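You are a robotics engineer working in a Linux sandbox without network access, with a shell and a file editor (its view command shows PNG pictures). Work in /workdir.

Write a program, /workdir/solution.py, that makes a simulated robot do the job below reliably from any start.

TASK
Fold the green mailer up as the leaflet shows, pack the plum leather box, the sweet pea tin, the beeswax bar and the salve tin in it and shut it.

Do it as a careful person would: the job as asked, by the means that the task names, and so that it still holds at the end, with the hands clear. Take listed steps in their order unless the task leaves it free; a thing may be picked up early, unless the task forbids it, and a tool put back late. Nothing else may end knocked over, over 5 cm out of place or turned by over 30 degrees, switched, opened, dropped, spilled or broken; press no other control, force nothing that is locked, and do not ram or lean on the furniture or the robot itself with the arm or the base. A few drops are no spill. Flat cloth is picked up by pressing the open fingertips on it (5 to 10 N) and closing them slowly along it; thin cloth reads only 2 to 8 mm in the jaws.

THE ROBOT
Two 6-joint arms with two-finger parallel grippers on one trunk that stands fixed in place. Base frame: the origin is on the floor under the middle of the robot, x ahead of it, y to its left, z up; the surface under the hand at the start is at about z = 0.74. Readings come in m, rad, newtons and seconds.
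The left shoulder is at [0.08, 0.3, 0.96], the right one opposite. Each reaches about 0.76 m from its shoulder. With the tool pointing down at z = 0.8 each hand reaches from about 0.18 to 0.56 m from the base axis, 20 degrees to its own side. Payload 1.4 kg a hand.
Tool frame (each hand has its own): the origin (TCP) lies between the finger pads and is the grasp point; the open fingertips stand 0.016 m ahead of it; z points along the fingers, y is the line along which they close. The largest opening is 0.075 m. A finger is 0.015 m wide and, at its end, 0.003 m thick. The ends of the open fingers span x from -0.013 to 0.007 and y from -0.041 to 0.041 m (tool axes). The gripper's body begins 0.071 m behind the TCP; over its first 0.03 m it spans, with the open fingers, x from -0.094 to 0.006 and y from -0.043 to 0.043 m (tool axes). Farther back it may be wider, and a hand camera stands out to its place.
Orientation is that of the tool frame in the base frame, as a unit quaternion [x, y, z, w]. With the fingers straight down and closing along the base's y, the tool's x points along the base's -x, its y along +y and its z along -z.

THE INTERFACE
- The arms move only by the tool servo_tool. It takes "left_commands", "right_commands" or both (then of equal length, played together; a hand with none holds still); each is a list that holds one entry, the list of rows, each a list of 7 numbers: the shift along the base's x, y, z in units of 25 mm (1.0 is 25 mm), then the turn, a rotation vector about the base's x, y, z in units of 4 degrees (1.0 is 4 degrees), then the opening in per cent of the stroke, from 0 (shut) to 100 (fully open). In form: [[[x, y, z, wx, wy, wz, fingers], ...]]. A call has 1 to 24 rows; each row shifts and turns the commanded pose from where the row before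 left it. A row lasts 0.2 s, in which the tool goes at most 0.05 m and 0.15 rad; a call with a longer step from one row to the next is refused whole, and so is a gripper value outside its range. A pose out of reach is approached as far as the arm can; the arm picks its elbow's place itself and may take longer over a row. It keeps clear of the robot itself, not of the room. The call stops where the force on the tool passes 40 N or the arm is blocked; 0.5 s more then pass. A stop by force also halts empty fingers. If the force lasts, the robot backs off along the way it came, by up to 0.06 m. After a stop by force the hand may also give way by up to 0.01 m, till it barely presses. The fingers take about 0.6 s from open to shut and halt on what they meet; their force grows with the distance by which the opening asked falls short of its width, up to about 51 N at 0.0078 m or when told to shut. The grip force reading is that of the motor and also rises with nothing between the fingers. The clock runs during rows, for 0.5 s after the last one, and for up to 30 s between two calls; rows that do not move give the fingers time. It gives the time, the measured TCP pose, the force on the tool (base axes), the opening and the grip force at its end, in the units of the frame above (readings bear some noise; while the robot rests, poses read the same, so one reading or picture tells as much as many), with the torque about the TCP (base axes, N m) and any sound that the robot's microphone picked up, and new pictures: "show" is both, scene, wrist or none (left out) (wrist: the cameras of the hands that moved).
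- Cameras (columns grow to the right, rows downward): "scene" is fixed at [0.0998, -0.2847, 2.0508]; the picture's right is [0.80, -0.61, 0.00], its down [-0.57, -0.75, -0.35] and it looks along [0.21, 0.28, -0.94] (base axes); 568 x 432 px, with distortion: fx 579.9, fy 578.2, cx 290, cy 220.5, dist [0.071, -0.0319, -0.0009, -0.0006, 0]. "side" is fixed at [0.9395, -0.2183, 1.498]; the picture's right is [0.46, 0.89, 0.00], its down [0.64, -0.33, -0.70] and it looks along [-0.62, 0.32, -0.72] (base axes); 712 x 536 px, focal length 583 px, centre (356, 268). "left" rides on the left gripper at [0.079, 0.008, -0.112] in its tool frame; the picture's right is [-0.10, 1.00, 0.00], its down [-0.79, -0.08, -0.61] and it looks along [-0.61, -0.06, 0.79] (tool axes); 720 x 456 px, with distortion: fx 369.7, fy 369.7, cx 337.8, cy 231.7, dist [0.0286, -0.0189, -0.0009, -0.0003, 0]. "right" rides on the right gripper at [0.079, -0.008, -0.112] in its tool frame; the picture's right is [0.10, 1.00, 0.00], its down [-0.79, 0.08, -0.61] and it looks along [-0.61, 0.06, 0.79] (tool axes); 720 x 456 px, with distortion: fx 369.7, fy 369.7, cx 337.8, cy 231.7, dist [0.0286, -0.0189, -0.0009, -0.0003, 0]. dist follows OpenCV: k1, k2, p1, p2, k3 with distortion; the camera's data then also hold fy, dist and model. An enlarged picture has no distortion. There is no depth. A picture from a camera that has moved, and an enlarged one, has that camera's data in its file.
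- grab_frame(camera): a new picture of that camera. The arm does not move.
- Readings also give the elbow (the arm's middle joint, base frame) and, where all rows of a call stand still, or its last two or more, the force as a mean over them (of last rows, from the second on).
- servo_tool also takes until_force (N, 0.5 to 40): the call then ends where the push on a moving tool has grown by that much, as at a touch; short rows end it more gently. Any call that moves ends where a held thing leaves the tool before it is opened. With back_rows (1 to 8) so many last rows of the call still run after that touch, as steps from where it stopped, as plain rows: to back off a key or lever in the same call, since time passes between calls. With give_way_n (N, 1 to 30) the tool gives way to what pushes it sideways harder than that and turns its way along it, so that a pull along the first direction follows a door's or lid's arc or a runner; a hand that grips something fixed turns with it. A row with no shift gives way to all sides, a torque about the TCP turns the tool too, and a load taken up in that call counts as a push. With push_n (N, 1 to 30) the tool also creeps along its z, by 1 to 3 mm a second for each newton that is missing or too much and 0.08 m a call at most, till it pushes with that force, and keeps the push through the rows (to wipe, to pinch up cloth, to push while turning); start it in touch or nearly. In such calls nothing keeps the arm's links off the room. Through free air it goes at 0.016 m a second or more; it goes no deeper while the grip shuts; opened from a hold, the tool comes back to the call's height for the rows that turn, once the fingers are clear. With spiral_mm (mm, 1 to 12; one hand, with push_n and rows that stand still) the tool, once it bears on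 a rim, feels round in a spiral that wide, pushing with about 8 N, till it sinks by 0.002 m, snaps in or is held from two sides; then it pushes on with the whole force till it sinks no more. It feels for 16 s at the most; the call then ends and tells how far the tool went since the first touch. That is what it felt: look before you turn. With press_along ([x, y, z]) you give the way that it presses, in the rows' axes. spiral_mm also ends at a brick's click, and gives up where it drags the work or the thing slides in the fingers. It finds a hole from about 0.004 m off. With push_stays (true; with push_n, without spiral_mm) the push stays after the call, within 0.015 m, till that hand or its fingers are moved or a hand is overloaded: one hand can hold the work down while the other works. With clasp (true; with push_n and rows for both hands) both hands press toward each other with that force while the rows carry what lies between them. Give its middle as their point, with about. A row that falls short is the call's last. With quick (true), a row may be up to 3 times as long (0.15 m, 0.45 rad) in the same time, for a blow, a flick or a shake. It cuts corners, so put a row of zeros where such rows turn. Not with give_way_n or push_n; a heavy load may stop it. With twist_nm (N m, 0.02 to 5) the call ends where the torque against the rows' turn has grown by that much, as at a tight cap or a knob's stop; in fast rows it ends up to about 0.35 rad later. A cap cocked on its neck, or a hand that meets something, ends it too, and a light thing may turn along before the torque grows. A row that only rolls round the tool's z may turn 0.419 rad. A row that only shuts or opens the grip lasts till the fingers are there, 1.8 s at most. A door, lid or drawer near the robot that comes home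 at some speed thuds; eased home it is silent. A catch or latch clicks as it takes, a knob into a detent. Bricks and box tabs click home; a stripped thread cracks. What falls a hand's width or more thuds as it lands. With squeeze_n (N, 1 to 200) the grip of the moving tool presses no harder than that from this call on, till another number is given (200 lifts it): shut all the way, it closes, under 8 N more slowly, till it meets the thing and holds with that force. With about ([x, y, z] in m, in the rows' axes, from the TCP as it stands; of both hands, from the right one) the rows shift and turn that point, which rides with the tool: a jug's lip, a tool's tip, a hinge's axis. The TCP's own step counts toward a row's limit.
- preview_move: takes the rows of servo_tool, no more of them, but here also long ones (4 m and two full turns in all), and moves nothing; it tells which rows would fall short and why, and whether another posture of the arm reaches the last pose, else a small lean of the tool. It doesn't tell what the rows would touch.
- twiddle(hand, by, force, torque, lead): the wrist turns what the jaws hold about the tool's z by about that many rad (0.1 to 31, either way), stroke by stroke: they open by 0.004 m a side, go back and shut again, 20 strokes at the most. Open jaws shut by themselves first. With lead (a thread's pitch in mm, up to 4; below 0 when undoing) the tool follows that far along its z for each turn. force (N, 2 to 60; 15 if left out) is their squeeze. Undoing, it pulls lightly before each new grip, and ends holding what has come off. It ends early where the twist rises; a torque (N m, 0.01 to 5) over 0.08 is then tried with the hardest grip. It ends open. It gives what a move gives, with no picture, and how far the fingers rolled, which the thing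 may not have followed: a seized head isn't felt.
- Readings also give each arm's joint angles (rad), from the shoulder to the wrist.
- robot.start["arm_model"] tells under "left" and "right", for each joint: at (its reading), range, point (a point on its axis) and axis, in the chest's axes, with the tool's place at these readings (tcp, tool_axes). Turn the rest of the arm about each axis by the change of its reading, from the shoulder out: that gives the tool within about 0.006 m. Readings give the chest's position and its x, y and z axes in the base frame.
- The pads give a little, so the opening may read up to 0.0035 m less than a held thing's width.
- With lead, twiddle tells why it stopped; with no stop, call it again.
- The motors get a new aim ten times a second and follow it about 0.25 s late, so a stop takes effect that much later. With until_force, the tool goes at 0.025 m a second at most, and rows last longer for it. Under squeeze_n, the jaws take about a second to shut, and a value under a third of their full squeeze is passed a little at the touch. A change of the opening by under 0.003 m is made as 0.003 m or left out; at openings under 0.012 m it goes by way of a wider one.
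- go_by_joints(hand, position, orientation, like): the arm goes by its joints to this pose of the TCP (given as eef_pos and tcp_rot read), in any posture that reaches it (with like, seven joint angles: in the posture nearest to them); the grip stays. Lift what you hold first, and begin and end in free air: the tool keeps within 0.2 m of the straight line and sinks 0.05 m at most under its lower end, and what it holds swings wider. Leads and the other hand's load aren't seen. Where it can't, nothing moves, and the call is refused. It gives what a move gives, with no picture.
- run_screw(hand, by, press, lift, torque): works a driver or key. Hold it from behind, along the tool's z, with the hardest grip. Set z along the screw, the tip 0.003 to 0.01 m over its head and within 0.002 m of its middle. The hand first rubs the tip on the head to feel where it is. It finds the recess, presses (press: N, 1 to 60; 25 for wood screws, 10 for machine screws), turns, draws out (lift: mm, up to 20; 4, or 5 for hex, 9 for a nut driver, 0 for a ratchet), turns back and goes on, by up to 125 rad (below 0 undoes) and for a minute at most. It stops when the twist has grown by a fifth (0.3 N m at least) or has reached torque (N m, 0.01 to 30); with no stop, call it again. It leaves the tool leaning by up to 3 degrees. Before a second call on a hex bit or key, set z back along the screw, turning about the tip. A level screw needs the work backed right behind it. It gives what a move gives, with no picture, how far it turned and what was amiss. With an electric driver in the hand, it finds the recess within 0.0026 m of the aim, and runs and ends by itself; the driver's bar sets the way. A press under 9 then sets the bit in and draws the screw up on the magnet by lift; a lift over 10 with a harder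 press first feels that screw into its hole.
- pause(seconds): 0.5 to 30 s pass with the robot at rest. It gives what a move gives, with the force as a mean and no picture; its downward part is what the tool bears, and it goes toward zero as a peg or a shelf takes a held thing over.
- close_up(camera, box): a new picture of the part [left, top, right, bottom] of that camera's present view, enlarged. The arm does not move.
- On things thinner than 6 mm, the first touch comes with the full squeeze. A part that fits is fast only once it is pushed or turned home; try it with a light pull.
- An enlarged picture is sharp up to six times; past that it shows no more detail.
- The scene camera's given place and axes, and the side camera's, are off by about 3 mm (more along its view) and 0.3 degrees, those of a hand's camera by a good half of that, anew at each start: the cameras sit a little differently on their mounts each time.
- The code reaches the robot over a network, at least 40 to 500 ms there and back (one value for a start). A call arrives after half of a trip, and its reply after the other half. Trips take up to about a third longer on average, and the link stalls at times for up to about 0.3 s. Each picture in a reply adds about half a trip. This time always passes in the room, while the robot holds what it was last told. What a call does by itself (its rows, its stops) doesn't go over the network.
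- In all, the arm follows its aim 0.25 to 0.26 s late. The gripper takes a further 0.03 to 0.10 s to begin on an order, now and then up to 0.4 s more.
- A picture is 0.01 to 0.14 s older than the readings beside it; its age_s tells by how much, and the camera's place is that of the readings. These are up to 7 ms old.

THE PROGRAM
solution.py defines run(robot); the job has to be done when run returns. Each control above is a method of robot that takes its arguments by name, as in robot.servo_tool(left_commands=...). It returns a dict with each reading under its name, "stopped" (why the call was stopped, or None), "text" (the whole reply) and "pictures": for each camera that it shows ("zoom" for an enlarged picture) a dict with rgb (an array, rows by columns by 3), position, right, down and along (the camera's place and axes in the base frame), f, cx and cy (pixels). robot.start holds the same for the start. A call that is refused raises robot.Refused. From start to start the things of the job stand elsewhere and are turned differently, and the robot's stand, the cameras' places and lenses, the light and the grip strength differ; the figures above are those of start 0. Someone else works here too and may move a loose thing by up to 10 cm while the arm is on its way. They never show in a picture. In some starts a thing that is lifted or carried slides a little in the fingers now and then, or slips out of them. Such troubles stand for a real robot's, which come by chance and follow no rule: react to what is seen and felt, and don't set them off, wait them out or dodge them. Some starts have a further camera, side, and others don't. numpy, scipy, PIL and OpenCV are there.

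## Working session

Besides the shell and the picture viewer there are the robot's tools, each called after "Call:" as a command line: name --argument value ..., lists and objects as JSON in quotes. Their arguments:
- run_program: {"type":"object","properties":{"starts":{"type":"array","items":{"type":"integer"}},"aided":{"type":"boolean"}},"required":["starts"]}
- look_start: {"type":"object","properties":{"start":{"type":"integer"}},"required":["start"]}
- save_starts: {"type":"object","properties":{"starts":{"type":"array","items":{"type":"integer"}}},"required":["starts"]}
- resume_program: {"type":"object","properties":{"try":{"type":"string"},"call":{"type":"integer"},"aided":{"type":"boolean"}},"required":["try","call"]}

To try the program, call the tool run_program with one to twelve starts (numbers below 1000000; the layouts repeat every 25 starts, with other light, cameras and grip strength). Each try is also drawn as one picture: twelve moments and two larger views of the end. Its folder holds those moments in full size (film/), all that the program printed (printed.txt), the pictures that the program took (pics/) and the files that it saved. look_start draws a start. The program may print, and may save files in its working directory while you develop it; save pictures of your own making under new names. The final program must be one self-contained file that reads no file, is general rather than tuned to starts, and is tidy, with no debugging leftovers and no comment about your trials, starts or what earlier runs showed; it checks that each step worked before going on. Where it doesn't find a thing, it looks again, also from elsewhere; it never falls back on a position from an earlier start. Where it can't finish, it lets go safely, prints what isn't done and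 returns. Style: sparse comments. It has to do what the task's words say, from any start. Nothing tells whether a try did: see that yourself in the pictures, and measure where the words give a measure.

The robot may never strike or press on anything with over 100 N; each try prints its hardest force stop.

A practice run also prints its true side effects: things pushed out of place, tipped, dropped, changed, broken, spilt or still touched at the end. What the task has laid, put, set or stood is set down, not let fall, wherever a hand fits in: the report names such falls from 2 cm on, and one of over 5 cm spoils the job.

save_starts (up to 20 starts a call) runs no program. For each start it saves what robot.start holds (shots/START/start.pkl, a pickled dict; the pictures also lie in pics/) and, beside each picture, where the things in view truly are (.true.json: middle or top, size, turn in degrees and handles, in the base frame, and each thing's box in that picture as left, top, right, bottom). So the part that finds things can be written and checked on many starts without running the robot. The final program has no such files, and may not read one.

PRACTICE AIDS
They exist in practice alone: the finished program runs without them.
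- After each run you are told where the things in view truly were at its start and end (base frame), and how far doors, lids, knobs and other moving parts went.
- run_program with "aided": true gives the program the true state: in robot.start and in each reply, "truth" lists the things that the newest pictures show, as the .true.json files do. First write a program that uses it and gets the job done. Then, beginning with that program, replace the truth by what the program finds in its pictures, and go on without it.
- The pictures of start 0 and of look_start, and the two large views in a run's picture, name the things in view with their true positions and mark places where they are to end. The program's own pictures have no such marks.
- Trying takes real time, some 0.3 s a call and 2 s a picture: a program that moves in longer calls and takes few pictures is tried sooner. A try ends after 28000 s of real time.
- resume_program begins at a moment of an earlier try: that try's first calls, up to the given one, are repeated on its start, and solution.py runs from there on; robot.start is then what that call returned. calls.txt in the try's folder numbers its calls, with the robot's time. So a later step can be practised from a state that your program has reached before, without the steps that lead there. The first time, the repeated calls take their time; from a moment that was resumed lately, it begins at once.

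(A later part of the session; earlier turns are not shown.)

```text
truly, at the end (base frame, m): green mailer middle [0.413, -0.011, 0.741], turned -90.0 degrees; plum leather box middle [0.407, -0.076, 0.752], turned 0.0 degrees; green mailer inside top [0.417, -0.011, 0.743], turned -90.0 degrees; sweet pea tin middle [0.385, -0.002, 0.751], turned -90.0 degrees; beeswax bar middle [0.414, 0.061, 0.751], turned 0.0 degrees; salve tin middle [0.437, -0.005, 0.752], turned 74.0 degrees; green mailer right wall top middle [0.413, -0.116, 0.81], turned to 85.5 degrees (shut 90.0, open 0.0); green mailer right front ear middle [0.376, -0.116, 0.775], turned to 89.6 degrees (shut 90.0, open 0.0); green mailer left wall top middle [0.413, 0.094, 0.809], turned to 90.5 degrees (shut 90.0, open 0.0); green mailer right outer wall middle [0.413, -0.12, 0.776], turned to 89.6 degrees (shut 90.0, open 0.0); green mailer left front ear middle [0.376, 0.094, 0.775], turned to 89.6 degrees (shut 90.0, open 0.0); green mailer right inner wall middle [0.413, -0.113, 0.777], turned to 93.9 degrees (shut 90.0, open 0.0); green mailer right lid wing middle [0.413, -0.107, 0.782], turned to 93.2 degrees (shut 90.0, open 0.0); green mailer left outer wall middle [0.413, 0.097, 0.776], turned to 89.6 degrees (shut 90.0, open 0.0); green mailer left lid wing middle [0.413, 0.086, 0.782], turned to 89.1 degrees (shut 90.0, open 0.0); green mailer left inner wall middle [0.413, 0.09, 0.776], turned to 88.9 degrees (shut 90.0, open 0.0)
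truly, parts that move: green mailer left front ear turns from 90 (shut) to 0 (open) degrees: -0 at the start, -0 to 165.1 on the way, 89.6 at the end; green mailer left outer wall turns from 90 (shut) to 0 (open) degrees: 0 at the start, 0 to 90.4 on the way, 89.6 at the end; green mailer left wall top turns from 90 (shut) to 0 (open) degrees: 0 at the start, 0 to 96 on the way, 90.5 at the end; green mailer left inner wall turns from 90 (shut) to 0 (open) degrees: 0 at the start, 0 to 105.3 on the way, 88.9 at the end; green mailer front wall turns from 90 (shut) to 0 (open) degrees: 0 at the start, 0 to 89.5 on the way, 89.3 at the end; green mailer left back ear turns from 90 (shut) to 0 (open) degrees: 0 at the start, -16.4 to 160.7 on the way, 89.6 at the end; green mailer right front ear turns from 90 (shut) to 0 (open) degrees: -0 at the start, -0 to 165.4 on the way, 89.6 at the end; green mailer right wall top turns from 90 (shut) to 0 (open) degrees: 0 at the start, 0 to 96.1 on the way, 85.5 at the end
Could not pack item 4 of 4 at this try: a hand was held up (stopped in row 1 (left hand): the held thing left the tool; the commanded pose is now the measured one)

start 324: the program ran to its end; ended at 513 s after 250 calls; force stops 0; side effects: none; picture: runs/052_start324/film.png
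truly, at the start (base frame, m): green mailer middle [0.36, 0.037, 0.741], turned -112.0 degrees; plum leather box middle [0.354, -0.353, 0.749], turned -155.0 degrees; green mailer inside top [0.363, 0.035, 0.743], turned -112.0 degrees; sweet pea tin middle [0.386, 0.342, 0.748], turned 12.0 degrees; beeswax bar middle [0.537, 0.3, 0.748], turned 77.0 degrees; salve tin middle [0.424, -0.266, 0.749], turned -22.0 degrees; green mailer right wall top middle [0.293, -0.131, 0.741], turned to 0.0 degrees (shut 90.0, open 0.0); green mailer right outer wall middle [0.307, -0.096, 0.741], turned to 0.0 degrees (shut 90.0, open 0.0); green mailer right inner wall middle [0.279, -0.165, 0.741], turned to 0.0 degrees (shut 90.0, open 0.0); green mailer right back ear middle [0.402, -0.126, 0.741], turned to 0.0 degrees (shut 90.0, open 0.0); green mailer right front ear middle [0.217, -0.052, 0.741], turned to -0.0 degrees (shut 90.0, open 0.0); green mailer left front ear middle [0.318, 0.199, 0.741], turned to -0.0 degrees (shut 90.0, open 0.0); green mailer front wall middle [0.267, 0.074, 0.741], turned to 0.0 degrees (shut 90.0, open 0.0); green mailer left outer wall middle [0.413, 0.169, 0.741], turned to 0.0 degrees (shut 90.0, open 0.0); green mailer left wall top middle [0.426, 0.204, 0.741], turned to 0.0 degrees (shut 90.0, open 0.0); green mailer right lid wing middle [0.501, -0.152, 0.741], turned to 0.0 degrees (shut 90.0, open 0.0)
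truly, at the end (base frame, m): green mailer middle [0.384, 0.027, 0.741], turned -97.0 degrees; plum leather box middle [0.354, -0.353, 0.749], turned -155.0 degrees; green mailer inside top [0.388, 0.026, 0.743], turned -97.0 degrees; sweet pea tin middle [0.386, 0.342, 0.748], turned 12.0 degrees; beeswax bar middle [0.537, 0.3, 0.748], turned 77.0 degrees; salve tin middle [0.424, -0.266, 0.749], turned -22.0 degrees; green mailer right inner wall middle [0.357, -0.178, 0.768], turned to -0.2 degrees (shut 90.0, open 0.0); green mailer left front ear middle [0.334, 0.141, 0.786], turned to 86.2 degrees (shut 90.0, open 0.0); green mailer left inner wall middle [0.412, 0.242, 0.744], turned to 1.0 degrees (shut 90.0, open 0.0); green mailer left wall top middle [0.407, 0.205, 0.742], turned to 1.0 degrees (shut 90.0, open 0.0); green mailer right wall top middle [0.36, -0.151, 0.744], turned to 40.8 degrees (shut 90.0, open 0.0); green mailer left outer wall middle [0.402, 0.168, 0.742], turned to 0.7 degrees (shut 90.0, open 0.0); green mailer right lid wing middle [0.472, -0.108, 0.87], turned to 0.0 degrees (shut 90.0, open 0.0); green mailer left lid wing middle [0.504, 0.135, 0.87], turned to 1.2 degrees (shut 90.0, open 0.0); green mailer left back ear middle [0.446, 0.131, 0.781], turned to 77.0 degrees (shut 90.0, open 0.0); green mailer right front ear middle [0.304, -0.079, 0.785], turned to 70.8 degrees (shut 90.0, open 0.0)
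truly, parts that move: green mailer right wall top turns from 90 (shut) to 0 (open) degrees: 0 at the start, 0 to 40.8 on the way, 40.8 at the end; green mailer right outer wall turns from 90 (shut) to 0 (open) degrees: 0 at the start, 0 to 1.8 on the way, -0 at the end; green mailer right inner wall turns from 90 (shut) to 0 (open) degrees: 0 at the start, -1.4 to 0.1 on the way, -0.2 at the end; green mailer right back ear turns from 90 (shut) to 0 (open) degrees: 0 at the start, -10.7 to 165.9 on the way, 88.9 at the end; green mailer right front ear turns from 90 (shut) to 0 (open) degrees: -0 at the start, -0 to 167.6 on the way, 70.8 at the end; green mailer left front ear turns from 90 (shut) to 0 (open) degrees: -0 at the start, -0 to 167 on the way, 86.2 at the end; green mailer front wall turns from 90 (shut) to 0 (open) degrees: 0 at the start, 0 to 88.3 on the way, 51.1 at the end; green mailer left outer wall turns from 90 (shut) to 0 (open) degrees: 0 at the start, -5.4 to 1.9 on the way, 0.7 at the end

start 322: the program ran to its end; ended at 853 s after 490 calls; force stops 0; side effects: none; picture: runs/052_start322/film.png
truly, at the start (base frame, m): green mailer middle [0.38, -0.007, 0.741], turned -89.0 degrees; plum leather box middle [0.399, -0.413, 0.749], turned -32.0 degrees; green mailer inside top [0.384, -0.007, 0.743], turned -89.0 degrees; sweet pea tin middle [0.583, 0.227, 0.748], turned -30.0 degrees; beeswax bar middle [0.361, 0.309, 0.748], turned 30.0 degrees; salve tin middle [0.517, -0.389, 0.749], turned -178.0 degrees; green mailer left front ear middle [0.278, 0.126, 0.741], turned to -0.0 degrees (shut 90.0, open 0.0); green mailer left outer wall middle [0.377, 0.135, 0.741], turned to 0.0 degrees (shut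 90.0, open 0.0); green mailer left wall top middle [0.376, 0.173, 0.741], turned to 0.0 degrees (shut 90.0, open 0.0); green mailer front wall middle [0.28, -0.009, 0.741], turned to 0.0 degrees (shut 90.0, open 0.0); green mailer left inner wall middle [0.375, 0.21, 0.741], turned to 0.0 degrees (shut 90.0, open 0.0); green mailer left back ear middle [0.476, 0.13, 0.741], turned to 0.0 degrees (shut 90.0, open 0.0); green mailer right front ear middle [0.284, -0.144, 0.741], turned to -0.0 degrees (shut 90.0, open 0.0); green mailer back wall middle [0.481, -0.005, 0.741], turned to -0.0 degrees (shut 90.0, open 0.0); green mailer right outer wall middle [0.383, -0.15, 0.741], turned to 0.0 degrees (shut 90.0, open 0.0); green mailer right wall top middle [0.384, -0.187, 0.741], turned to 0.0 degrees (shut 90.0, open 0.0)
truly, at the end (base frame, m): green mailer middle [0.4, -0.004, 0.741], turned -92.0 degrees; green mailer inside top [0.404, -0.004, 0.743], turned -92.0 degrees; sweet pea tin middle [0.371, 0.009, 0.751], turned -92.0 degrees; beeswax bar middle [0.407, 0.069, 0.751], turned -3.0 degrees; salve tin middle [0.428, 0.002, 0.752], turned -105.0 degrees; green mailer right wall top middle [0.396, -0.109, 0.81], turned to 89.4 degrees (shut 90.0, open 0.0); green mailer left wall top middle [0.404, 0.102, 0.81], turned to 89.5 degrees (shut 90.0, open 0.0); green mailer right front ear middle [0.359, -0.107, 0.775], turned to 89.6 degrees (shut 90.0, open 0.0); green mailer left front ear middle [0.367, 0.103, 0.775], turned to 89.6 degrees (shut 90.0, open 0.0); green mailer right outer wall middle [0.396, -0.112, 0.776], turned to 89.6 degrees (shut 90.0, open 0.0); green mailer right inner wall middle [0.396, -0.105, 0.776], turned to 90.0 degrees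 (shut 90.0, open 0.0); green mailer right lid wing middle [0.396, -0.1, 0.782], turned to 90.2 degrees (shut 90.0, open 0.0); green mailer left outer wall middle [0.404, 0.105, 0.776], turned to 89.6 degrees (shut 90.0, open 0.0); green mailer left lid wing middle [0.403, 0.094, 0.782], turned to 89.1 degrees (shut 90.0, open 0.0); green mailer left inner wall middle [0.403, 0.098, 0.776], turned to 89.9 degrees (shut 90.0, open 0.0); green mailer right back ear middle [0.431, -0.11, 0.774], turned to 89.6 degrees (shut 90.0, open 0.0)
truly, parts that move: green mailer left front ear turns from 90 (shut) to 0 (open) degrees: -0 at the start, -0 to 165.6 on the way, 89.6 at the end; green mailer left outer wall turns from 90 (shut) to 0 (open) degrees: 0 at the start, -0.1 to 90.4 on the way, 89.6 at the end; green mailer left wall top turns from 90 (shut) to 0 (open) degrees: 0 at the start, 0 to 97.5 on the way, 89.5 at the end; green mailer front wall turns from 90 (shut) to 0 (open) degrees: 0 at the start, 0 to 89.5 on the way, 89.3 at the end; green mailer left inner wall turns from 90 (shut) to 0 (open) degrees: 0 at the start, -0.2 to 105.8 on the way, 89.9 at the end; green mailer left back ear turns from 90 (shut) to 0 (open) degrees: 0 at the start, -10.2 to 167.1 on the way, 89.6 at the end; green mailer right front ear turns from 90 (shut) to 0 (open) degrees: -0 at the start, -0 to 166.5 on the way, 89.6 at the end; green mailer back wall turns from 90 (shut) to 0 (open) degrees: -0 at the start, -0 to 142.6 on the way, 91.1 at the end
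Could not pack item 4 of 4 at this try: the sweet pea tin has moved
Could not pack item 4 of 4 at this try: the sweet pea tin has moved
Could not pack item 4 of 4 at this try: the sweet pea tin has moved
Could not pack item 4 of 4 at this try: the sweet pea tin has moved

start 300: the program ran to its end; ended at 580 s after 314 calls; force stops 0; side effects: none; picture: runs/052_start300/film.png
truly, at the start (base frame, m): green mailer middle [0.307, 0.091, 0.741], turned -65.0 degrees; plum leather box middle [0.274, -0.234, 0.749], turned 180.0 degrees; green mailer inside top [0.311, 0.093, 0.743], turned -65.0 degrees; sweet pea tin middle [0.347, 0.413, 0.748], turned -140.0 degrees; beeswax bar middle [0.235, 0.408, 0.748], turned -164.0 degrees; salve tin middle [0.429, -0.227, 0.749], turned 118.0 degrees; green mailer right front ear middle [0.273, -0.073, 0.741], turned to -0.0 degrees (shut 90.0, open 0.0); green mailer left wall top middle [0.232, 0.255, 0.741], turned to 0.0 degrees (shut 90.0, open 0.0); green mailer left back ear middle [0.341, 0.255, 0.741], turned to 0.0 degrees (shut 90.0, open 0.0); green mailer left inner wall middle [0.217, 0.289, 0.741], turned to 0.0 degrees (shut 90.0, open 0.0); green mailer left outer wall middle [0.248, 0.221, 0.741], turned to 0.0 degrees (shut 90.0, open 0.0); green mailer right outer wall middle [0.366, -0.038, 0.741], turned to 0.0 degrees (shut 90.0, open 0.0); green mailer front wall middle [0.216, 0.05, 0.741], turned to 0.0 degrees (shut 90.0, open 0.0); green mailer right wall top middle [0.382, -0.072, 0.741], turned to 0.0 degrees (shut 90.0, open 0.0); green mailer right inner wall middle [0.397, -0.106, 0.741], turned to 0.0 degrees (shut 90.0, open 0.0); green mailer left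 lid wing middle [0.439, 0.286, 0.741], turned to 0.0 degrees (shut 90.0, open 0.0)
truly, at the end (base frame, m): green mailer middle [0.374, 0.086, 0.741], turned -89.0 degrees; plum leather box middle [0.274, -0.234, 0.749], turned 180.0 degrees; green mailer inside top [0.378, 0.086, 0.743], turned -89.0 degrees; sweet pea tin middle [0.347, 0.413, 0.748], turned -140.0 degrees; beeswax bar middle [0.235, 0.408, 0.748], turned -164.0 degrees; salve tin middle [0.429, -0.227, 0.749], turned 118.0 degrees; green mailer left lid wing middle [0.442, 0.21, 0.876], turned to 1.2 degrees (shut 90.0, open 0.0); green mailer left inner wall middle [0.37, 0.295, 0.766], turned to -0.4 degrees (shut 90.0, open 0.0); green mailer left front ear middle [0.334, 0.192, 0.776], turned to 87.3 degrees (shut 90.0, open 0.0); green mailer left wall top middle [0.371, 0.265, 0.745], turned to 35.5 degrees (shut 90.0, open 0.0); green mailer left outer wall middle [0.371, 0.228, 0.742], turned to 0.8 degrees (shut 90.0, open 0.0); green mailer left back ear middle [0.411, 0.2, 0.775], turned to 72.6 degrees (shut 90.0, open 0.0); green mailer tuck flap middle [0.448, 0.087, 0.97], turned to -0.0 degrees (shut 90.0, open 0.0); green mailer lid middle [0.445, 0.087, 0.874], turned to 0.5 degrees (shut 90.0, open 0.0); green mailer front wall middle [0.306, 0.085, 0.775], turned to 87.5 degrees (shut 90.0, open 0.0); green mailer back wall middle [0.442, 0.087, 0.776], turned to 87.8 degrees (shut 90.0, open 0.0)
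truly, parts that move: green mailer right front ear turns from 90 (shut) to 0 (open) degrees: -0 at the start, -0 to 163.5 on the way, 89.6 at the end; green mailer left wall top turns from 90 (shut) to 0 (open) degrees: 0 at the start, 0 to 35.5 on the way, 35.5 at the end; green mailer left back ear turns from 90 (shut) to 0 (open) degrees: 0 at the start, -15.1 to 151.6 on the way, 72.6 at the end; green mailer left inner wall turns from 90 (shut) to 0 (open) degrees: 0 at the start, -1.6 to 1.1 on the way, -0.4 at the end; green mailer left outer wall turns from 90 (shut) to 0 (open) degrees: 0 at the start, -2.2 to 1.2 on the way, 0.8 at the end; green mailer right outer wall turns from 90 (shut) to 0 (open) degrees: 0 at the start, -0.1 to 90 on the way, 89.6 at the end; green mailer front wall turns from 90 (shut) to 0 (open) degrees: 0 at the start, 0 to 91.4 on the way, 87.5 at the end; green mailer right wall top turns from 90 (shut) to 0 (open) degrees: 0 at the start, 0 to 96.7 on the way, 90.4 at the end

start 305: the program ran to its end; ended at 645 s after 376 calls; force stops 0; side effects: none; picture: runs/052_start305/film.png
truly, at the start (base frame, m): green mailer middle [0.435, -0.029, 0.741], turned -87.0 degrees; plum leather box middle [0.317, -0.266, 0.749], turned 168.0 degrees; green mailer inside top [0.439, -0.029, 0.743], turned -87.0 degrees; sweet pea tin middle [0.622, 0.295, 0.748], turned -74.0 degrees; beeswax bar middle [0.33, 0.32, 0.748], turned 165.0 degrees; salve tin middle [0.59, -0.34, 0.749], turned -118.0 degrees; green mailer right front ear middle [0.343, -0.169, 0.741], turned to -0.0 degrees (shut 90.0, open 0.0); green mailer front wall middle [0.335, -0.035, 0.741], turned to 0.0 degrees (shut 90.0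, open 0.0); green mailer left front ear middle [0.329, 0.1, 0.741], turned to -0.0 degrees (shut 90.0, open 0.0); green mailer right outer wall middle [0.442, -0.172, 0.741], turned to 0.0 degrees (shut 90.0, open 0.0); green mailer right wall top middle [0.444, -0.209, 0.741], turned to 0.0 degrees (shut 90.0, open 0.0); green mailer left wall top middle [0.425, 0.15, 0.741], turned to 0.0 degrees (shut 90.0, open 0.0); green mailer left inner wall middle [0.423, 0.187, 0.741], turned to 0.0 degrees (shut 90.0, open 0.0); green mailer left outer wall middle [0.427, 0.113, 0.741], turned to 0.0 degrees (shut 90.0, open 0.0); green mailer right inner wall middle [0.446, -0.246, 0.741], turned to 0.0 degrees (shut 90.0, open 0.0); green mailer right back ear middle [0.541, -0.159, 0.741], turned to 0.0 degrees (shut 90.0, open 0.0)
truly, at the end (base frame, m): green mailer middle [0.426, -0.012, 0.741], turned -85.0 degrees; plum leather box middle [0.353, -0.321, 0.749], turned 150.0 degrees; green mailer inside top [0.429, -0.011, 0.743], turned -85.0 degrees; sweet pea tin middle [0.622, 0.295, 0.748], turned -74.0 degrees; beeswax bar middle [0.33, 0.32, 0.748], turned 165.0 degrees; salve tin middle [0.59, -0.34, 0.749], turned -118.0 degrees; green mailer right inner wall middle [0.441, -0.178, 0.791], turned to 2.7 degrees (shut 90.0, open 0.0); green mailer left inner wall middle [0.405, 0.204, 0.742], turned to -0.0 degrees (shut 90.0, open 0.0); green mailer right front ear middle [0.373, -0.122, 0.786], turned to 90.9 degrees (shut 90.0, open 0.0); green mailer right wall top middle [0.442, -0.186, 0.755], turned to 91.2 degrees (shut 90.0, open 0.0); green mailer left wall top middle [0.408, 0.167, 0.742], turned to 0.5 degrees (shut 90.0, open 0.0); green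 mailer left front ear middle [0.352, 0.094, 0.785], turned to 76.7 degrees (shut 90.0, open 0.0); green mailer right outer wall middle [0.439, -0.153, 0.747], turned to 8.8 degrees (shut 90.0, open 0.0); green mailer left outer wall middle [0.412, 0.13, 0.742], turned to 0.1 degrees (shut 90.0, open 0.0); green mailer left lid wing middle [0.509, 0.119, 0.872], turned to 1.1 degrees (shut 90.0, open 0.0); green mailer left back ear middle [0.459, 0.104, 0.78], turned to 76.4 degrees (shut 90.0, open 0.0)
truly, parts that move: green mailer right front ear turns from 90 (shut) to 0 (open) degrees: -0 at the start, -0 to 169.4 on the way, 90.9 at the end; green mailer front wall turns from 90 (shut) to 0 (open) degrees: 0 at the start, 0 to 92 on the way, 52.1 at the end; green mailer left front ear turns from 90 (shut) to 0 (open) degrees: -0 at the start, -0 to 167.8 on the way, 76.7 at the end; green mailer right outer wall turns from 90 (shut) to 0 (open) degrees: 0 at the start, -9.2 to 54 on the way, 8.8 at the end; green mailer right wall top turns from 90 (shut) to 0 (open) degrees: 0 at the start, -0.2 to 152.1 on the way, 91.2 at the end; green mailer left wall top turns from 90 (shut) to 0 (open) degrees: 0 at the start, 0 to 0.7 on the way, 0.5 at the end; green mailer left inner wall turns from 90 (shut) to 0 (open) degrees: 0 at the start, 0 to 0 on the way, -0 at the end; green mailer left outer wall turns from 90 (shut) to 0 (open) degrees: 0 at the start, -0.2 to 2.2 on the way, 0.1 at the end

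start 308: the program ran to its end; ended at 905 s after 535 calls; force stops 0; side effects: none; picture: runs/052_start308/film.png
truly, at the start (base frame, m): green mailer middle [0.434, -0.129, 0.741], turned -101.0 degrees; plum leather box middle [0.402, -0.475, 0.749], turned 125.0 degrees; green mailer inside top [0.437, -0.13, 0.743], turned -101.0 degrees; sweet pea tin middle [0.533, 0.19, 0.748], turned 30.0 degrees; beeswax bar middle [0.443, 0.182, 0.748], turned 116.0 degrees; salve tin middle [0.609, -0.376, 0.749], turned 17.0 degrees; green mailer left front ear middle [0.361, 0.022, 0.741], turned to -0.0 degrees (shut 90.0, open 0.0); green mailer right front ear middle [0.311, -0.243, 0.741], turned to -0.0 degrees (shut 90.0, open 0.0); green mailer right outer wall middle [0.407, -0.269, 0.741], turned to 0.0 degrees (shut 90.0, open 0.0); green mailer right wall top middle [0.4, -0.306, 0.741], turned to 0.0 degrees (shut 90.0, open 0.0); green mailer front wall middle [0.335, -0.11, 0.741], turned to 0.0 degrees (shut 90.0, open 0.0); green mailer right inner wall middle [0.393, -0.342, 0.741], turned to 0.0 degrees (shut 90.0, open 0.0); green mailer left outer wall middle [0.46, 0.011, 0.741], turned to 0.0 degrees (shut 90.0, open 0.0); green mailer left wall top middle [0.467, 0.048, 0.741], turned to 0.0 degrees (shut 90.0, open 0.0); green mailer left inner wall middle [0.474, 0.084, 0.741], turned to 0.0 degrees (shut 90.0, open 0.0); green mailer right back ear middle [0.506, -0.28, 0.741], turned to 0.0 degrees (shut 90.0, open 0.0)
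truly, at the end (base frame, m): green mailer middle [0.402, -0.008, 0.741], turned -90.0 degrees; plum leather box middle [0.396, -0.073, 0.752], turned 179.0 degrees; green mailer inside top [0.406, -0.008, 0.743], turned -90.0 degrees; sweet pea tin middle [0.372, -0.001, 0.751], turned 89.0 degrees; beeswax bar middle [0.398, 0.061, 0.751], turned 178.0 degrees; salve tin middle [0.428, -0.002, 0.752], turned 77.0 degrees; green mailer right wall top middle [0.402, -0.113, 0.81], turned to 89.6 degrees (shut 90.0, open 0.0); green mailer right front ear middle [0.365, -0.113, 0.775], turned to 89.6 degrees (shut 90.0, open 0.0); green mailer left wall top middle [0.403, 0.097, 0.81], turned to 81.5 degrees (shut 90.0, open 0.0); green mailer right outer wall middle [0.402, -0.116, 0.776], turned to 89.6 degrees (shut 90.0, open 0.0); green mailer right inner wall middle [0.402, -0.109, 0.776], turned to 89.8 degrees (shut 90.0, open 0.0); green mailer right lid wing middle [0.402, -0.105, 0.782], turned to 90.5 degrees (shut 90.0, open 0.0); green mailer left front ear middle [0.366, 0.097, 0.775], turned to 89.6 degrees (shut 90.0, open 0.0); green mailer left outer wall middle [0.403, 0.101, 0.776], turned to 89.7 degrees (shut 90.0, open 0.0); green mailer left inner wall middle [0.403, 0.094, 0.777], turned to 97.9 degrees (shut 90.0, open 0.0); green mailer right back ear middle [0.437, -0.113, 0.774], turned to 89.6 degrees (shut 90.0, open 0.0)
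truly, parts that move: green mailer left front ear turns from 90 (shut) to 0 (open) degrees: -0 at the start, -0 to 164.7 on the way, 89.6 at the end; green mailer right front ear turns from 90 (shut) to 0 (open) degrees: -0 at the start, -0 to 169.7 on the way, 89.6 at the end; green mailer right outer wall turns from 90 (shut) to 0 (open) degrees: 0 at the start, -1.7 to 90 on the way, 89.6 at the end; green mailer right wall top turns from 90 (shut) to 0 (open) degrees: 0 at the start, 0 to 96 on the way, 89.6 at the end; green mailer front wall turns from 90 (shut) to 0 (open) degrees: 0 at the start, 0 to 89.5 on the way, 89.2 at the end; green mailer right inner wall turns from 90 (shut) to 0 (open) degrees: 0 at the start, -1.6 to 110.2 on the way, 89.8 at the end; green mailer left outer wall turns from 90 (shut) to 0 (open) degrees: 0 at the start, 0 to 90.4 on the way, 89.7 at the end; green mailer left wall top turns from 90 (shut) to 0 (open) degrees: 0 at the start, 0 to 93.7 on the way, 81.5 at the end

start 311: the program ran to its end; ended at 959 s after 497 calls; force stops 0; side effects: none; picture: runs/052_start311/film.png
truly, at the start (base frame, m): green mailer middle [0.319, 0.061, 0.741], turned -69.0 degrees; plum leather box middle [0.522, -0.255, 0.749], turned -166.0 degrees; green mailer inside top [0.323, 0.062, 0.743], turned -69.0 degrees; sweet pea tin middle [0.455, 0.411, 0.748], turned -174.0 degrees; beeswax bar middle [0.373, 0.315, 0.748], turned -177.0 degrees; salve tin middle [0.298, -0.231, 0.749], turned -136.0 degrees; green mailer left back ear middle [0.364, 0.222, 0.741], turned to 0.0 degrees (shut 90.0, open 0.0); green mailer left wall top middle [0.255, 0.229, 0.741], turned to 0.0 degrees (shut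 90.0, open 0.0); green mailer left outer wall middle [0.268, 0.194, 0.741], turned to 0.0 degrees (shut 90.0, open 0.0); green mailer left inner wall middle [0.242, 0.263, 0.741], turned to 0.0 degrees (shut 90.0, open 0.0); green mailer left lid wing middle [0.463, 0.247, 0.741], turned to 0.0 degrees (shut 90.0, open 0.0); green mailer right front ear middle [0.274, -0.101, 0.741], turned to -0.0 degrees (shut 90.0, open 0.0); green mailer back wall middle [0.413, 0.096, 0.741], turned to -0.0 degrees (shut 90.0, open 0.0); green mailer left front ear middle [0.178, 0.152, 0.741], turned to -0.0 degrees (shut 90.0, open 0.0); green mailer front wall middle [0.225, 0.025, 0.741], turned to 0.0 degrees (shut 90.0, open 0.0); green mailer right outer wall middle [0.369, -0.072, 0.741], turned to 0.0 degrees (shut 90.0, open 0.0)
truly, at the end (base frame, m): green mailer middle [0.407, 0.012, 0.741], turned -87.0 degrees; plum leather box middle [0.408, -0.053, 0.752], turned -177.0 degrees; green mailer inside top [0.411, 0.012, 0.743], turned -87.0 degrees; sweet pea tin middle [0.379, 0.02, 0.751], turned 93.0 degrees; beeswax bar middle [0.408, 0.081, 0.751], turned -177.0 degrees; salve tin middle [0.438, 0.023, 0.752], turned -135.0 degrees; green mailer left wall top middle [0.402, 0.117, 0.81], turned to 86.5 degrees (shut 90.0, open 0.0); green mailer left front ear middle [0.365, 0.115, 0.775], turned to 89.6 degrees (shut 90.0, open 0.0); green mailer left outer wall middle [0.401, 0.12, 0.776], turned to 89.6 degrees (shut 90.0, open 0.0); green mailer left inner wall middle [0.402, 0.113, 0.776], turned to 92.9 degrees (shut 90.0, open 0.0); green mailer left lid wing middle [0.402, 0.107, 0.782], turned to 94.2 degrees (shut 90.0, open 0.0); green mailer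 right wall top middle [0.413, -0.093, 0.81], turned to 89.9 degrees (shut 90.0, open 0.0); green mailer right front ear middle [0.376, -0.095, 0.775], turned to 89.6 degrees (shut 90.0, open 0.0); green mailer left back ear middle [0.437, 0.119, 0.774], turned to 89.6 degrees (shut 90.0, open 0.0); green mailer right outer wall middle [0.413, -0.097, 0.776], turned to 89.6 degrees (shut 90.0, open 0.0); green mailer right inner wall middle [0.413, -0.089, 0.776], turned to 89.5 degrees (shut 90.0, open 0.0)
truly, parts that move: green mailer left back ear turns from 90 (shut) to 0 (open) degrees: 0 at the start, -11.4 to 151.5 on the way, 89.6 at the end; green mailer left wall top turns from 90 (shut) to 0 (open) degrees: 0 at the start, 0 to 98.5 on the way, 86.5 at the end; green mailer left outer wall turns from 90 (shut) to 0 (open) degrees: 0 at the start, -8.2 to 90.3 on the way, 89.6 at the end; green mailer left inner wall turns from 90 (shut) to 0 (open) degrees: 0 at the start, -0.2 to 108 on the way, 92.9 at the end; green mailer left lid wing turns from 90 (shut) to 0 (open) degrees: 0 at the start, -0.1 to 171.9 on the way, 94.2 at the end; green mailer right front ear turns from 90 (shut) to 0 (open) degrees: -0 at the start, -0 to 169.1 on the way, 89.6 at the end; green mailer back wall turns from 90 (shut) to 0 (open) degrees: -0 at the start, -0 to 143.4 on the way, 91.1 at the end; green mailer left front ear turns from 90 (shut) to 0 (open) degrees: -0 at the start, -0 to 166.2 on the way, 89.6 at the end

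start 313: the program ran to its end; ended at 931 s after 481 calls; force stops 0; side effects: none; picture: runs/052_start313/film.png
truly, at the start (base frame, m): green mailer middle [0.386, -0.133, 0.741], turned -71.0 degrees; plum leather box middle [0.335, -0.445, 0.749], turned 85.0 degrees; green mailer inside top [0.39, -0.132, 0.743], turned -71.0 degrees; sweet pea tin middle [0.613, 0.162, 0.748], turned 88.0 degrees; beeswax bar middle [0.403, 0.175, 0.748], turned -133.0 degrees; salve tin middle [0.268, -0.351, 0.749], turned 166.0 degrees; green mailer left wall top middle [0.327, 0.037, 0.741], turned to 0.0 degrees (shut 90.0, open 0.0); green mailer left inner wall middle [0.315, 0.071, 0.741], turned to 0.0 degrees (shut 90.0, open 0.0); green mailer left front ear middle [0.248, -0.039, 0.741], turned to -0.0 degrees (shut 90.0, open 0.0); green mailer left outer wall middle [0.34, 0.001, 0.741], turned to 0.0 degrees (shut 90.0, open 0.0); green mailer right front ear middle [0.337, -0.293, 0.741], turned to -0.0 degrees (shut 90.0, open 0.0); green mailer front wall middle [0.292, -0.166, 0.741], turned to 0.0 degrees (shut 90.0, open 0.0); green mailer left back ear middle [0.436, 0.027, 0.741], turned to 0.0 degrees (shut 90.0, open 0.0); green mailer right outer wall middle [0.433, -0.268, 0.741], turned to 0.0 degrees (shut 90.0, open 0.0); green mailer right wall top middle [0.446, -0.303, 0.741], turned to 0.0 degrees (shut 90.0, open 0.0); green mailer right inner wall middle [0.458, -0.338, 0.741], turned to 0.0 degrees (shut 90.0, open 0.0)
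truly, at the end (base frame, m): green mailer middle [0.404, 0.001, 0.741], turned -89.0 degrees; plum leather box middle [0.401, -0.065, 0.752], turned 180.0 degrees; green mailer inside top [0.408, 0.001, 0.743], turned -89.0 degrees; sweet pea tin middle [0.377, 0.01, 0.751], turned 90.0 degrees; beeswax bar middle [0.404, 0.068, 0.751], turned 180.0 degrees; salve tin middle [0.429, 0.009, 0.752], turned -122.0 degrees; green mailer left wall top middle [0.402, 0.106, 0.81], turned to 89.8 degrees (shut 90.0, open 0.0); green mailer right wall top middle [0.406, -0.104, 0.81], turned to 89.7 degrees (shut 90.0, open 0.0); green mailer left front ear middle [0.365, 0.105, 0.775], turned to 89.6 degrees (shut 90.0, open 0.0); green mailer right front ear middle [0.369, -0.105, 0.775], turned to 89.6 degrees (shut 90.0, open 0.0); green mailer left outer wall middle [0.402, 0.109, 0.776], turned to 89.6 degrees (shut 90.0, open 0.0); green mailer right outer wall middle [0.406, -0.108, 0.776], turned to 89.6 degrees (shut 90.0, open 0.0); green mailer left inner wall middle [0.402, 0.102, 0.776], turned to 89.6 degrees (shut 90.0, open 0.0); green mailer left lid wing middle [0.402, 0.097, 0.782], turned to 92.0 degrees (shut 90.0, open 0.0); green mailer right inner wall middle [0.406, -0.101, 0.776], turned to 89.7 degrees (shut 90.0, open 0.0); green mailer right lid wing middle [0.406, -0.096, 0.782], turned to 91.5 degrees (shut 90.0, open 0.0)
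truly, parts that move: green mailer left wall top turns from 90 (shut) to 0 (open) degrees: 0 at the start, 0 to 96.1 on the way, 89.8 at the end; green mailer left inner wall turns from 90 (shut) to 0 (open) degrees: 0 at the start, -0.1 to 100.4 on the way, 89.6 at the end; green mailer left front ear turns from 90 (shut) to 0 (open) degrees: -0 at the start, -0 to 167 on the way, 89.6 at the end; green mailer left outer wall turns from 90 (shut) to 0 (open) degrees: 0 at the start, -0.1 to 90.4 on the way, 89.6 at the end; green mailer right front ear turns from 90 (shut) to 0 (open) degrees: -0 at the start, -0 to 168.7 on the way, 89.6 at the end; green mailer front wall turns from 90 (shut) to 0 (open) degrees: 0 at the start, 0 to 89.5 on the way, 89.2 at the end; green mailer left back ear turns from 90 (shut) to 0 (open) degrees: 0 at the start, -10.9 to 167.6 on the way, 89.6 at the end; green mailer right outer wall turns from 90 (shut) to 0 (open) degrees: 0 at the start, -2.6 to 89.9 on the way, 89.6 at the end
Could not pack item 1 of 4 at this try: the plum leather box has moved

start 317: the program ran to its end; ended at 1002 s after 511 calls; force stops 0; side effects: press leaflet was pushed out of place; press follower was pushed out of place; picture: runs/052_start317/film.png
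truly, at the start (base frame, m): green mailer middle [0.42, 0.08, 0.741], turned -64.0 degrees; plum leather box middle [0.465, -0.302, 0.749], turned -110.0 degrees; green mailer inside top [0.424, 0.081, 0.743], turned -64.0 degrees; sweet pea tin middle [0.675, 0.404, 0.748], turned -44.0 degrees; beeswax bar middle [0.471, 0.453, 0.748], turned 63.0 degrees; salve tin middle [0.699, -0.109, 0.749], turned 145.0 degrees; green mailer left wall top middle [0.342, 0.241, 0.741], turned to 0.0 degrees (shut 90.0, open 0.0); green mailer left outer wall middle [0.358, 0.208, 0.741], turned to 0.0 degrees (shut 90.0, open 0.0); green mailer left inner wall middle [0.326, 0.274, 0.741], turned to 0.0 degrees (shut 90.0, open 0.0); green mailer left front ear middle [0.272, 0.158, 0.741], turned to -0.0 degrees (shut 90.0, open 0.0); green mailer left back ear middle [0.45, 0.244, 0.741], turned to 0.0 degrees (shut 90.0, open 0.0); green mailer front wall middle [0.33, 0.036, 0.741], turned to 0.0 degrees (shut 90.0, open 0.0); green mailer back wall middle [0.511, 0.123, 0.741], turned to -0.0 degrees (shut 90.0, open 0.0); leaflet middle [0.471, -0.6, 0.873], turned 90.0 degrees; green mailer left lid wing middle [0.547, 0.277, 0.741], turned to 0.0 degrees (shut 90.0, open 0.0); green mailer lid middle [0.6, 0.167, 0.741], turned to -0.0 degrees (shut 90.0, open 0.0)
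truly, at the end (base frame, m): green mailer middle [0.404, 0.001, 0.741], turned -91.0 degrees; plum leather box middle [0.398, -0.061, 0.752], turned -6.0 degrees; green mailer inside top [0.408, 0.001, 0.743], turned -91.0 degrees; sweet pea tin middle [0.374, 0.009, 0.751], turned -91.0 degrees; beeswax bar middle [0.407, 0.069, 0.751], turned -2.0 degrees; salve tin middle [0.443, 0.011, 0.752], turned 124.0 degrees; green mailer left wall top middle [0.405, 0.107, 0.81], turned to 89.2 degrees (shut 90.0, open 0.0); green mailer left lid wing middle [0.448, 0.097, 0.876], turned to 92.4 degrees (shut 90.0, open 0.0); green mailer right lid wing middle [0.472, -0.122, 0.876], turned to -0.4 degrees (shut 90.0, open 0.0); green mailer left front ear middle [0.368, 0.107, 0.775], turned to 89.6 degrees (shut 90.0, open 0.0); green mailer right wall top middle [0.403, -0.104, 0.81], turned to 88.8 degrees (shut 90.0, open 0.0); green mailer left outer wall middle [0.405, 0.11, 0.776], turned to 89.6 degrees (shut 90.0, open 0.0); green mailer right front ear middle [0.367, -0.103, 0.775], turned to 89.6 degrees (shut 90.0, open 0.0); green mailer left inner wall middle [0.405, 0.103, 0.776], turned to 90.2 degrees (shut 90.0, open 0.0); green mailer right outer wall middle [0.403, -0.107, 0.776], turned to 89.6 degrees (shut 90.0, open 0.0); green mailer right inner wall middle [0.403, -0.1, 0.776], turned to 90.6 degrees (shut 90.0, open 0.0)
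truly, parts that move: green mailer left wall top turns from 90 (shut) to 0 (open) degrees: 0 at the start, 0 to 96.3 on the way, 89.2 at the end; green mailer left outer wall turns from 90 (shut) to 0 (open) degrees: 0 at the start, -2.2 to 90.3 on the way, 89.6 at the end; green mailer left inner wall turns from 90 (shut) to 0 (open) degrees: 0 at the start, 0 to 106.4 on the way, 90.2 at the end; green mailer left front ear turns from 90 (shut) to 0 (open) degrees: -0 at the start, -0 to 167.4 on the way, 89.6 at the end; green mailer left back ear turns from 90 (shut) to 0 (open) degrees: 0 at the start, -12.5 to 150.8 on the way, 89.6 at the end; green mailer front wall turns from 90 (shut) to 0 (open) degrees: 0 at the start, 0 to 89.5 on the way, 89.5 at the end; green mailer back wall turns from 90 (shut) to 0 (open) degrees: -0 at the start, -0 to 143.9 on the way, 89.4 at the end; green mailer left lid wing turns from 90 (shut) to 0 (open) degrees: 0 at the start, -3.8 to 165.5 on the way, 92.4 at the end
Could not pack item 1 of 4 at this try: the plum leather box is not where it was
Could not pack item 4 of 4 at this try: the sweet pea tin has moved
Could not pack item 4 of 4 at this try: the sweet pea tin has moved
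Could not fold the right wing at this try: a hand has not got to its place
Could not fold the right wing at this try: a hand has not got to its place
Could not fold the right wing at this try: a hand has not got to its place
Could not fold the right wing at this try: a hand has not got to its place
Could not fold the right wing at this try: a hand has not got to its place
Could not fold the right wing at this try: a hand has not got to its place

start 323: the program ran to its end; ended at 874 s after 538 calls; force stops 0; side effects: none; picture: runs/052_start323/film.png
truly, at the start (base frame, m): green mailer middle [0.35, 0.087, 0.741], turned -113.0 degrees; plum leather box middle [0.422, -0.288, 0.749], turned -22.0 degrees; green mailer inside top [0.354, 0.086, 0.743], turned -113.0 degrees; sweet pea tin middle [0.537, 0.405, 0.748], turned 7.0 degrees; beeswax bar middle [0.303, 0.323, 0.748], turned -151.0 degrees; salve tin middle [0.27, -0.224, 0.749], turned -103.0 degrees; green mailer right wall top middle [0.281, -0.079, 0.741], turned to 0.0 degrees (shut 90.0, open 0.0); green mailer right outer wall middle [0.295, -0.044, 0.741], turned to 0.0 degrees (shut 90.0, open 0.0); green mailer right back ear middle [0.39, -0.076, 0.741], turned to 0.0 degrees (shut 90.0, open 0.0); green mailer right inner wall middle [0.267, -0.113, 0.741], turned to 0.0 degrees (shut 90.0, open 0.0); green mailer left front ear middle [0.311, 0.25, 0.741], turned to -0.0 degrees (shut 90.0, open 0.0); green mailer left outer wall middle [0.406, 0.219, 0.741], turned to 0.0 degrees (shut 90.0, open 0.0); green mailer left wall top middle [0.42, 0.253, 0.741], turned to 0.0 degrees (shut 90.0, open 0.0); green mailer front wall middle [0.258, 0.126, 0.741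], turned to 0.0 degrees (shut 90.0, open 0.0); green mailer left inner wall middle [0.434, 0.287, 0.741], turned to 0.0 degrees (shut 90.0, open 0.0); green mailer right front ear middle [0.207, 0.001, 0.741], turned to -0.0 degrees (shut 90.0, open 0.0)
truly, at the end (base frame, m): green mailer middle [0.403, 0.007, 0.741], turned -91.0 degrees; plum leather box middle [0.405, -0.057, 0.752], turned -1.0 degrees; sweet pea tin middle [0.375, 0.019, 0.751], turned -92.0 degrees; beeswax bar middle [0.405, 0.079, 0.751], turned 178.0 degrees; salve tin middle [0.42, 0.012, 0.752], turned -89.0 degrees; green mailer left wall top middle [0.405, 0.112, 0.81], turned to 89.8 degrees (shut 90.0, open 0.0); green mailer left front ear middle [0.368, 0.113, 0.775], turned to 89.6 degrees (shut 90.0, open 0.0); green mailer right wall top middle [0.4, -0.099, 0.81], turned to 82.3 degrees (shut 90.0, open 0.0); green mailer left outer wall middle [0.405, 0.115, 0.776], turned to 89.6 degrees (shut 90.0, open 0.0); green mailer right front ear middle [0.363, -0.098, 0.775], turned to 89.6 degrees (shut 90.0, open 0.0); green mailer left lid wing middle [0.405, 0.104, 0.782], turned to 89.1 degrees (shut 90.0, open 0.0); green mailer left inner wall middle [0.405, 0.108, 0.776], turned to 89.6 degrees (shut 90.0, open 0.0); green mailer right outer wall middle [0.4, -0.102, 0.776], turned to 89.6 degrees (shut 90.0, open 0.0); green mailer right inner wall middle [0.4, -0.095, 0.777], turned to 97.0 degrees (shut 90.0, open 0.0); green mailer right lid wing middle [0.4, -0.091, 0.782], turned to 89.2 degrees (shut 90.0, open 0.0); green mailer left back ear middle [0.441, 0.111, 0.774], turned to 89.6 degrees (shut 90.0, open 0.0)
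truly, parts that move: green mailer right wall top turns from 90 (shut) to 0 (open) degrees: 0 at the start, 0 to 83.7 on the way, 82.3 at the end; green mailer right outer wall turns from 90 (shut) to 0 (open) degrees: 0 at the start, 0 to 90.4 on the way, 89.6 at the end; green mailer right back ear turns from 90 (shut) to 0 (open) degrees: 0 at the start, -14.5 to 168.4 on the way, 89.6 at the end; green mailer right inner wall turns from 90 (shut) to 0 (open) degrees: 0 at the start, -1.5 to 110.8 on the way, 97 at the end; green mailer left front ear turns from 90 (shut) to 0 (open) degrees: -0 at the start, -0 to 169.8 on the way, 89.6 at the end; green mailer left outer wall turns from 90 (shut) to 0 (open) degrees: 0 at the start, -4.5 to 90.3 on the way, 89.6 at the end; green mailer left wall top turns from 90 (shut) to 0 (open) degrees: 0 at the start, 0 to 98.2 on the way, 89.8 at the end; green mailer front wall turns from 90 (shut) to 0 (open) degrees: 0 at the start, 0 to 89.5 on the way, 89.2 at the end
```

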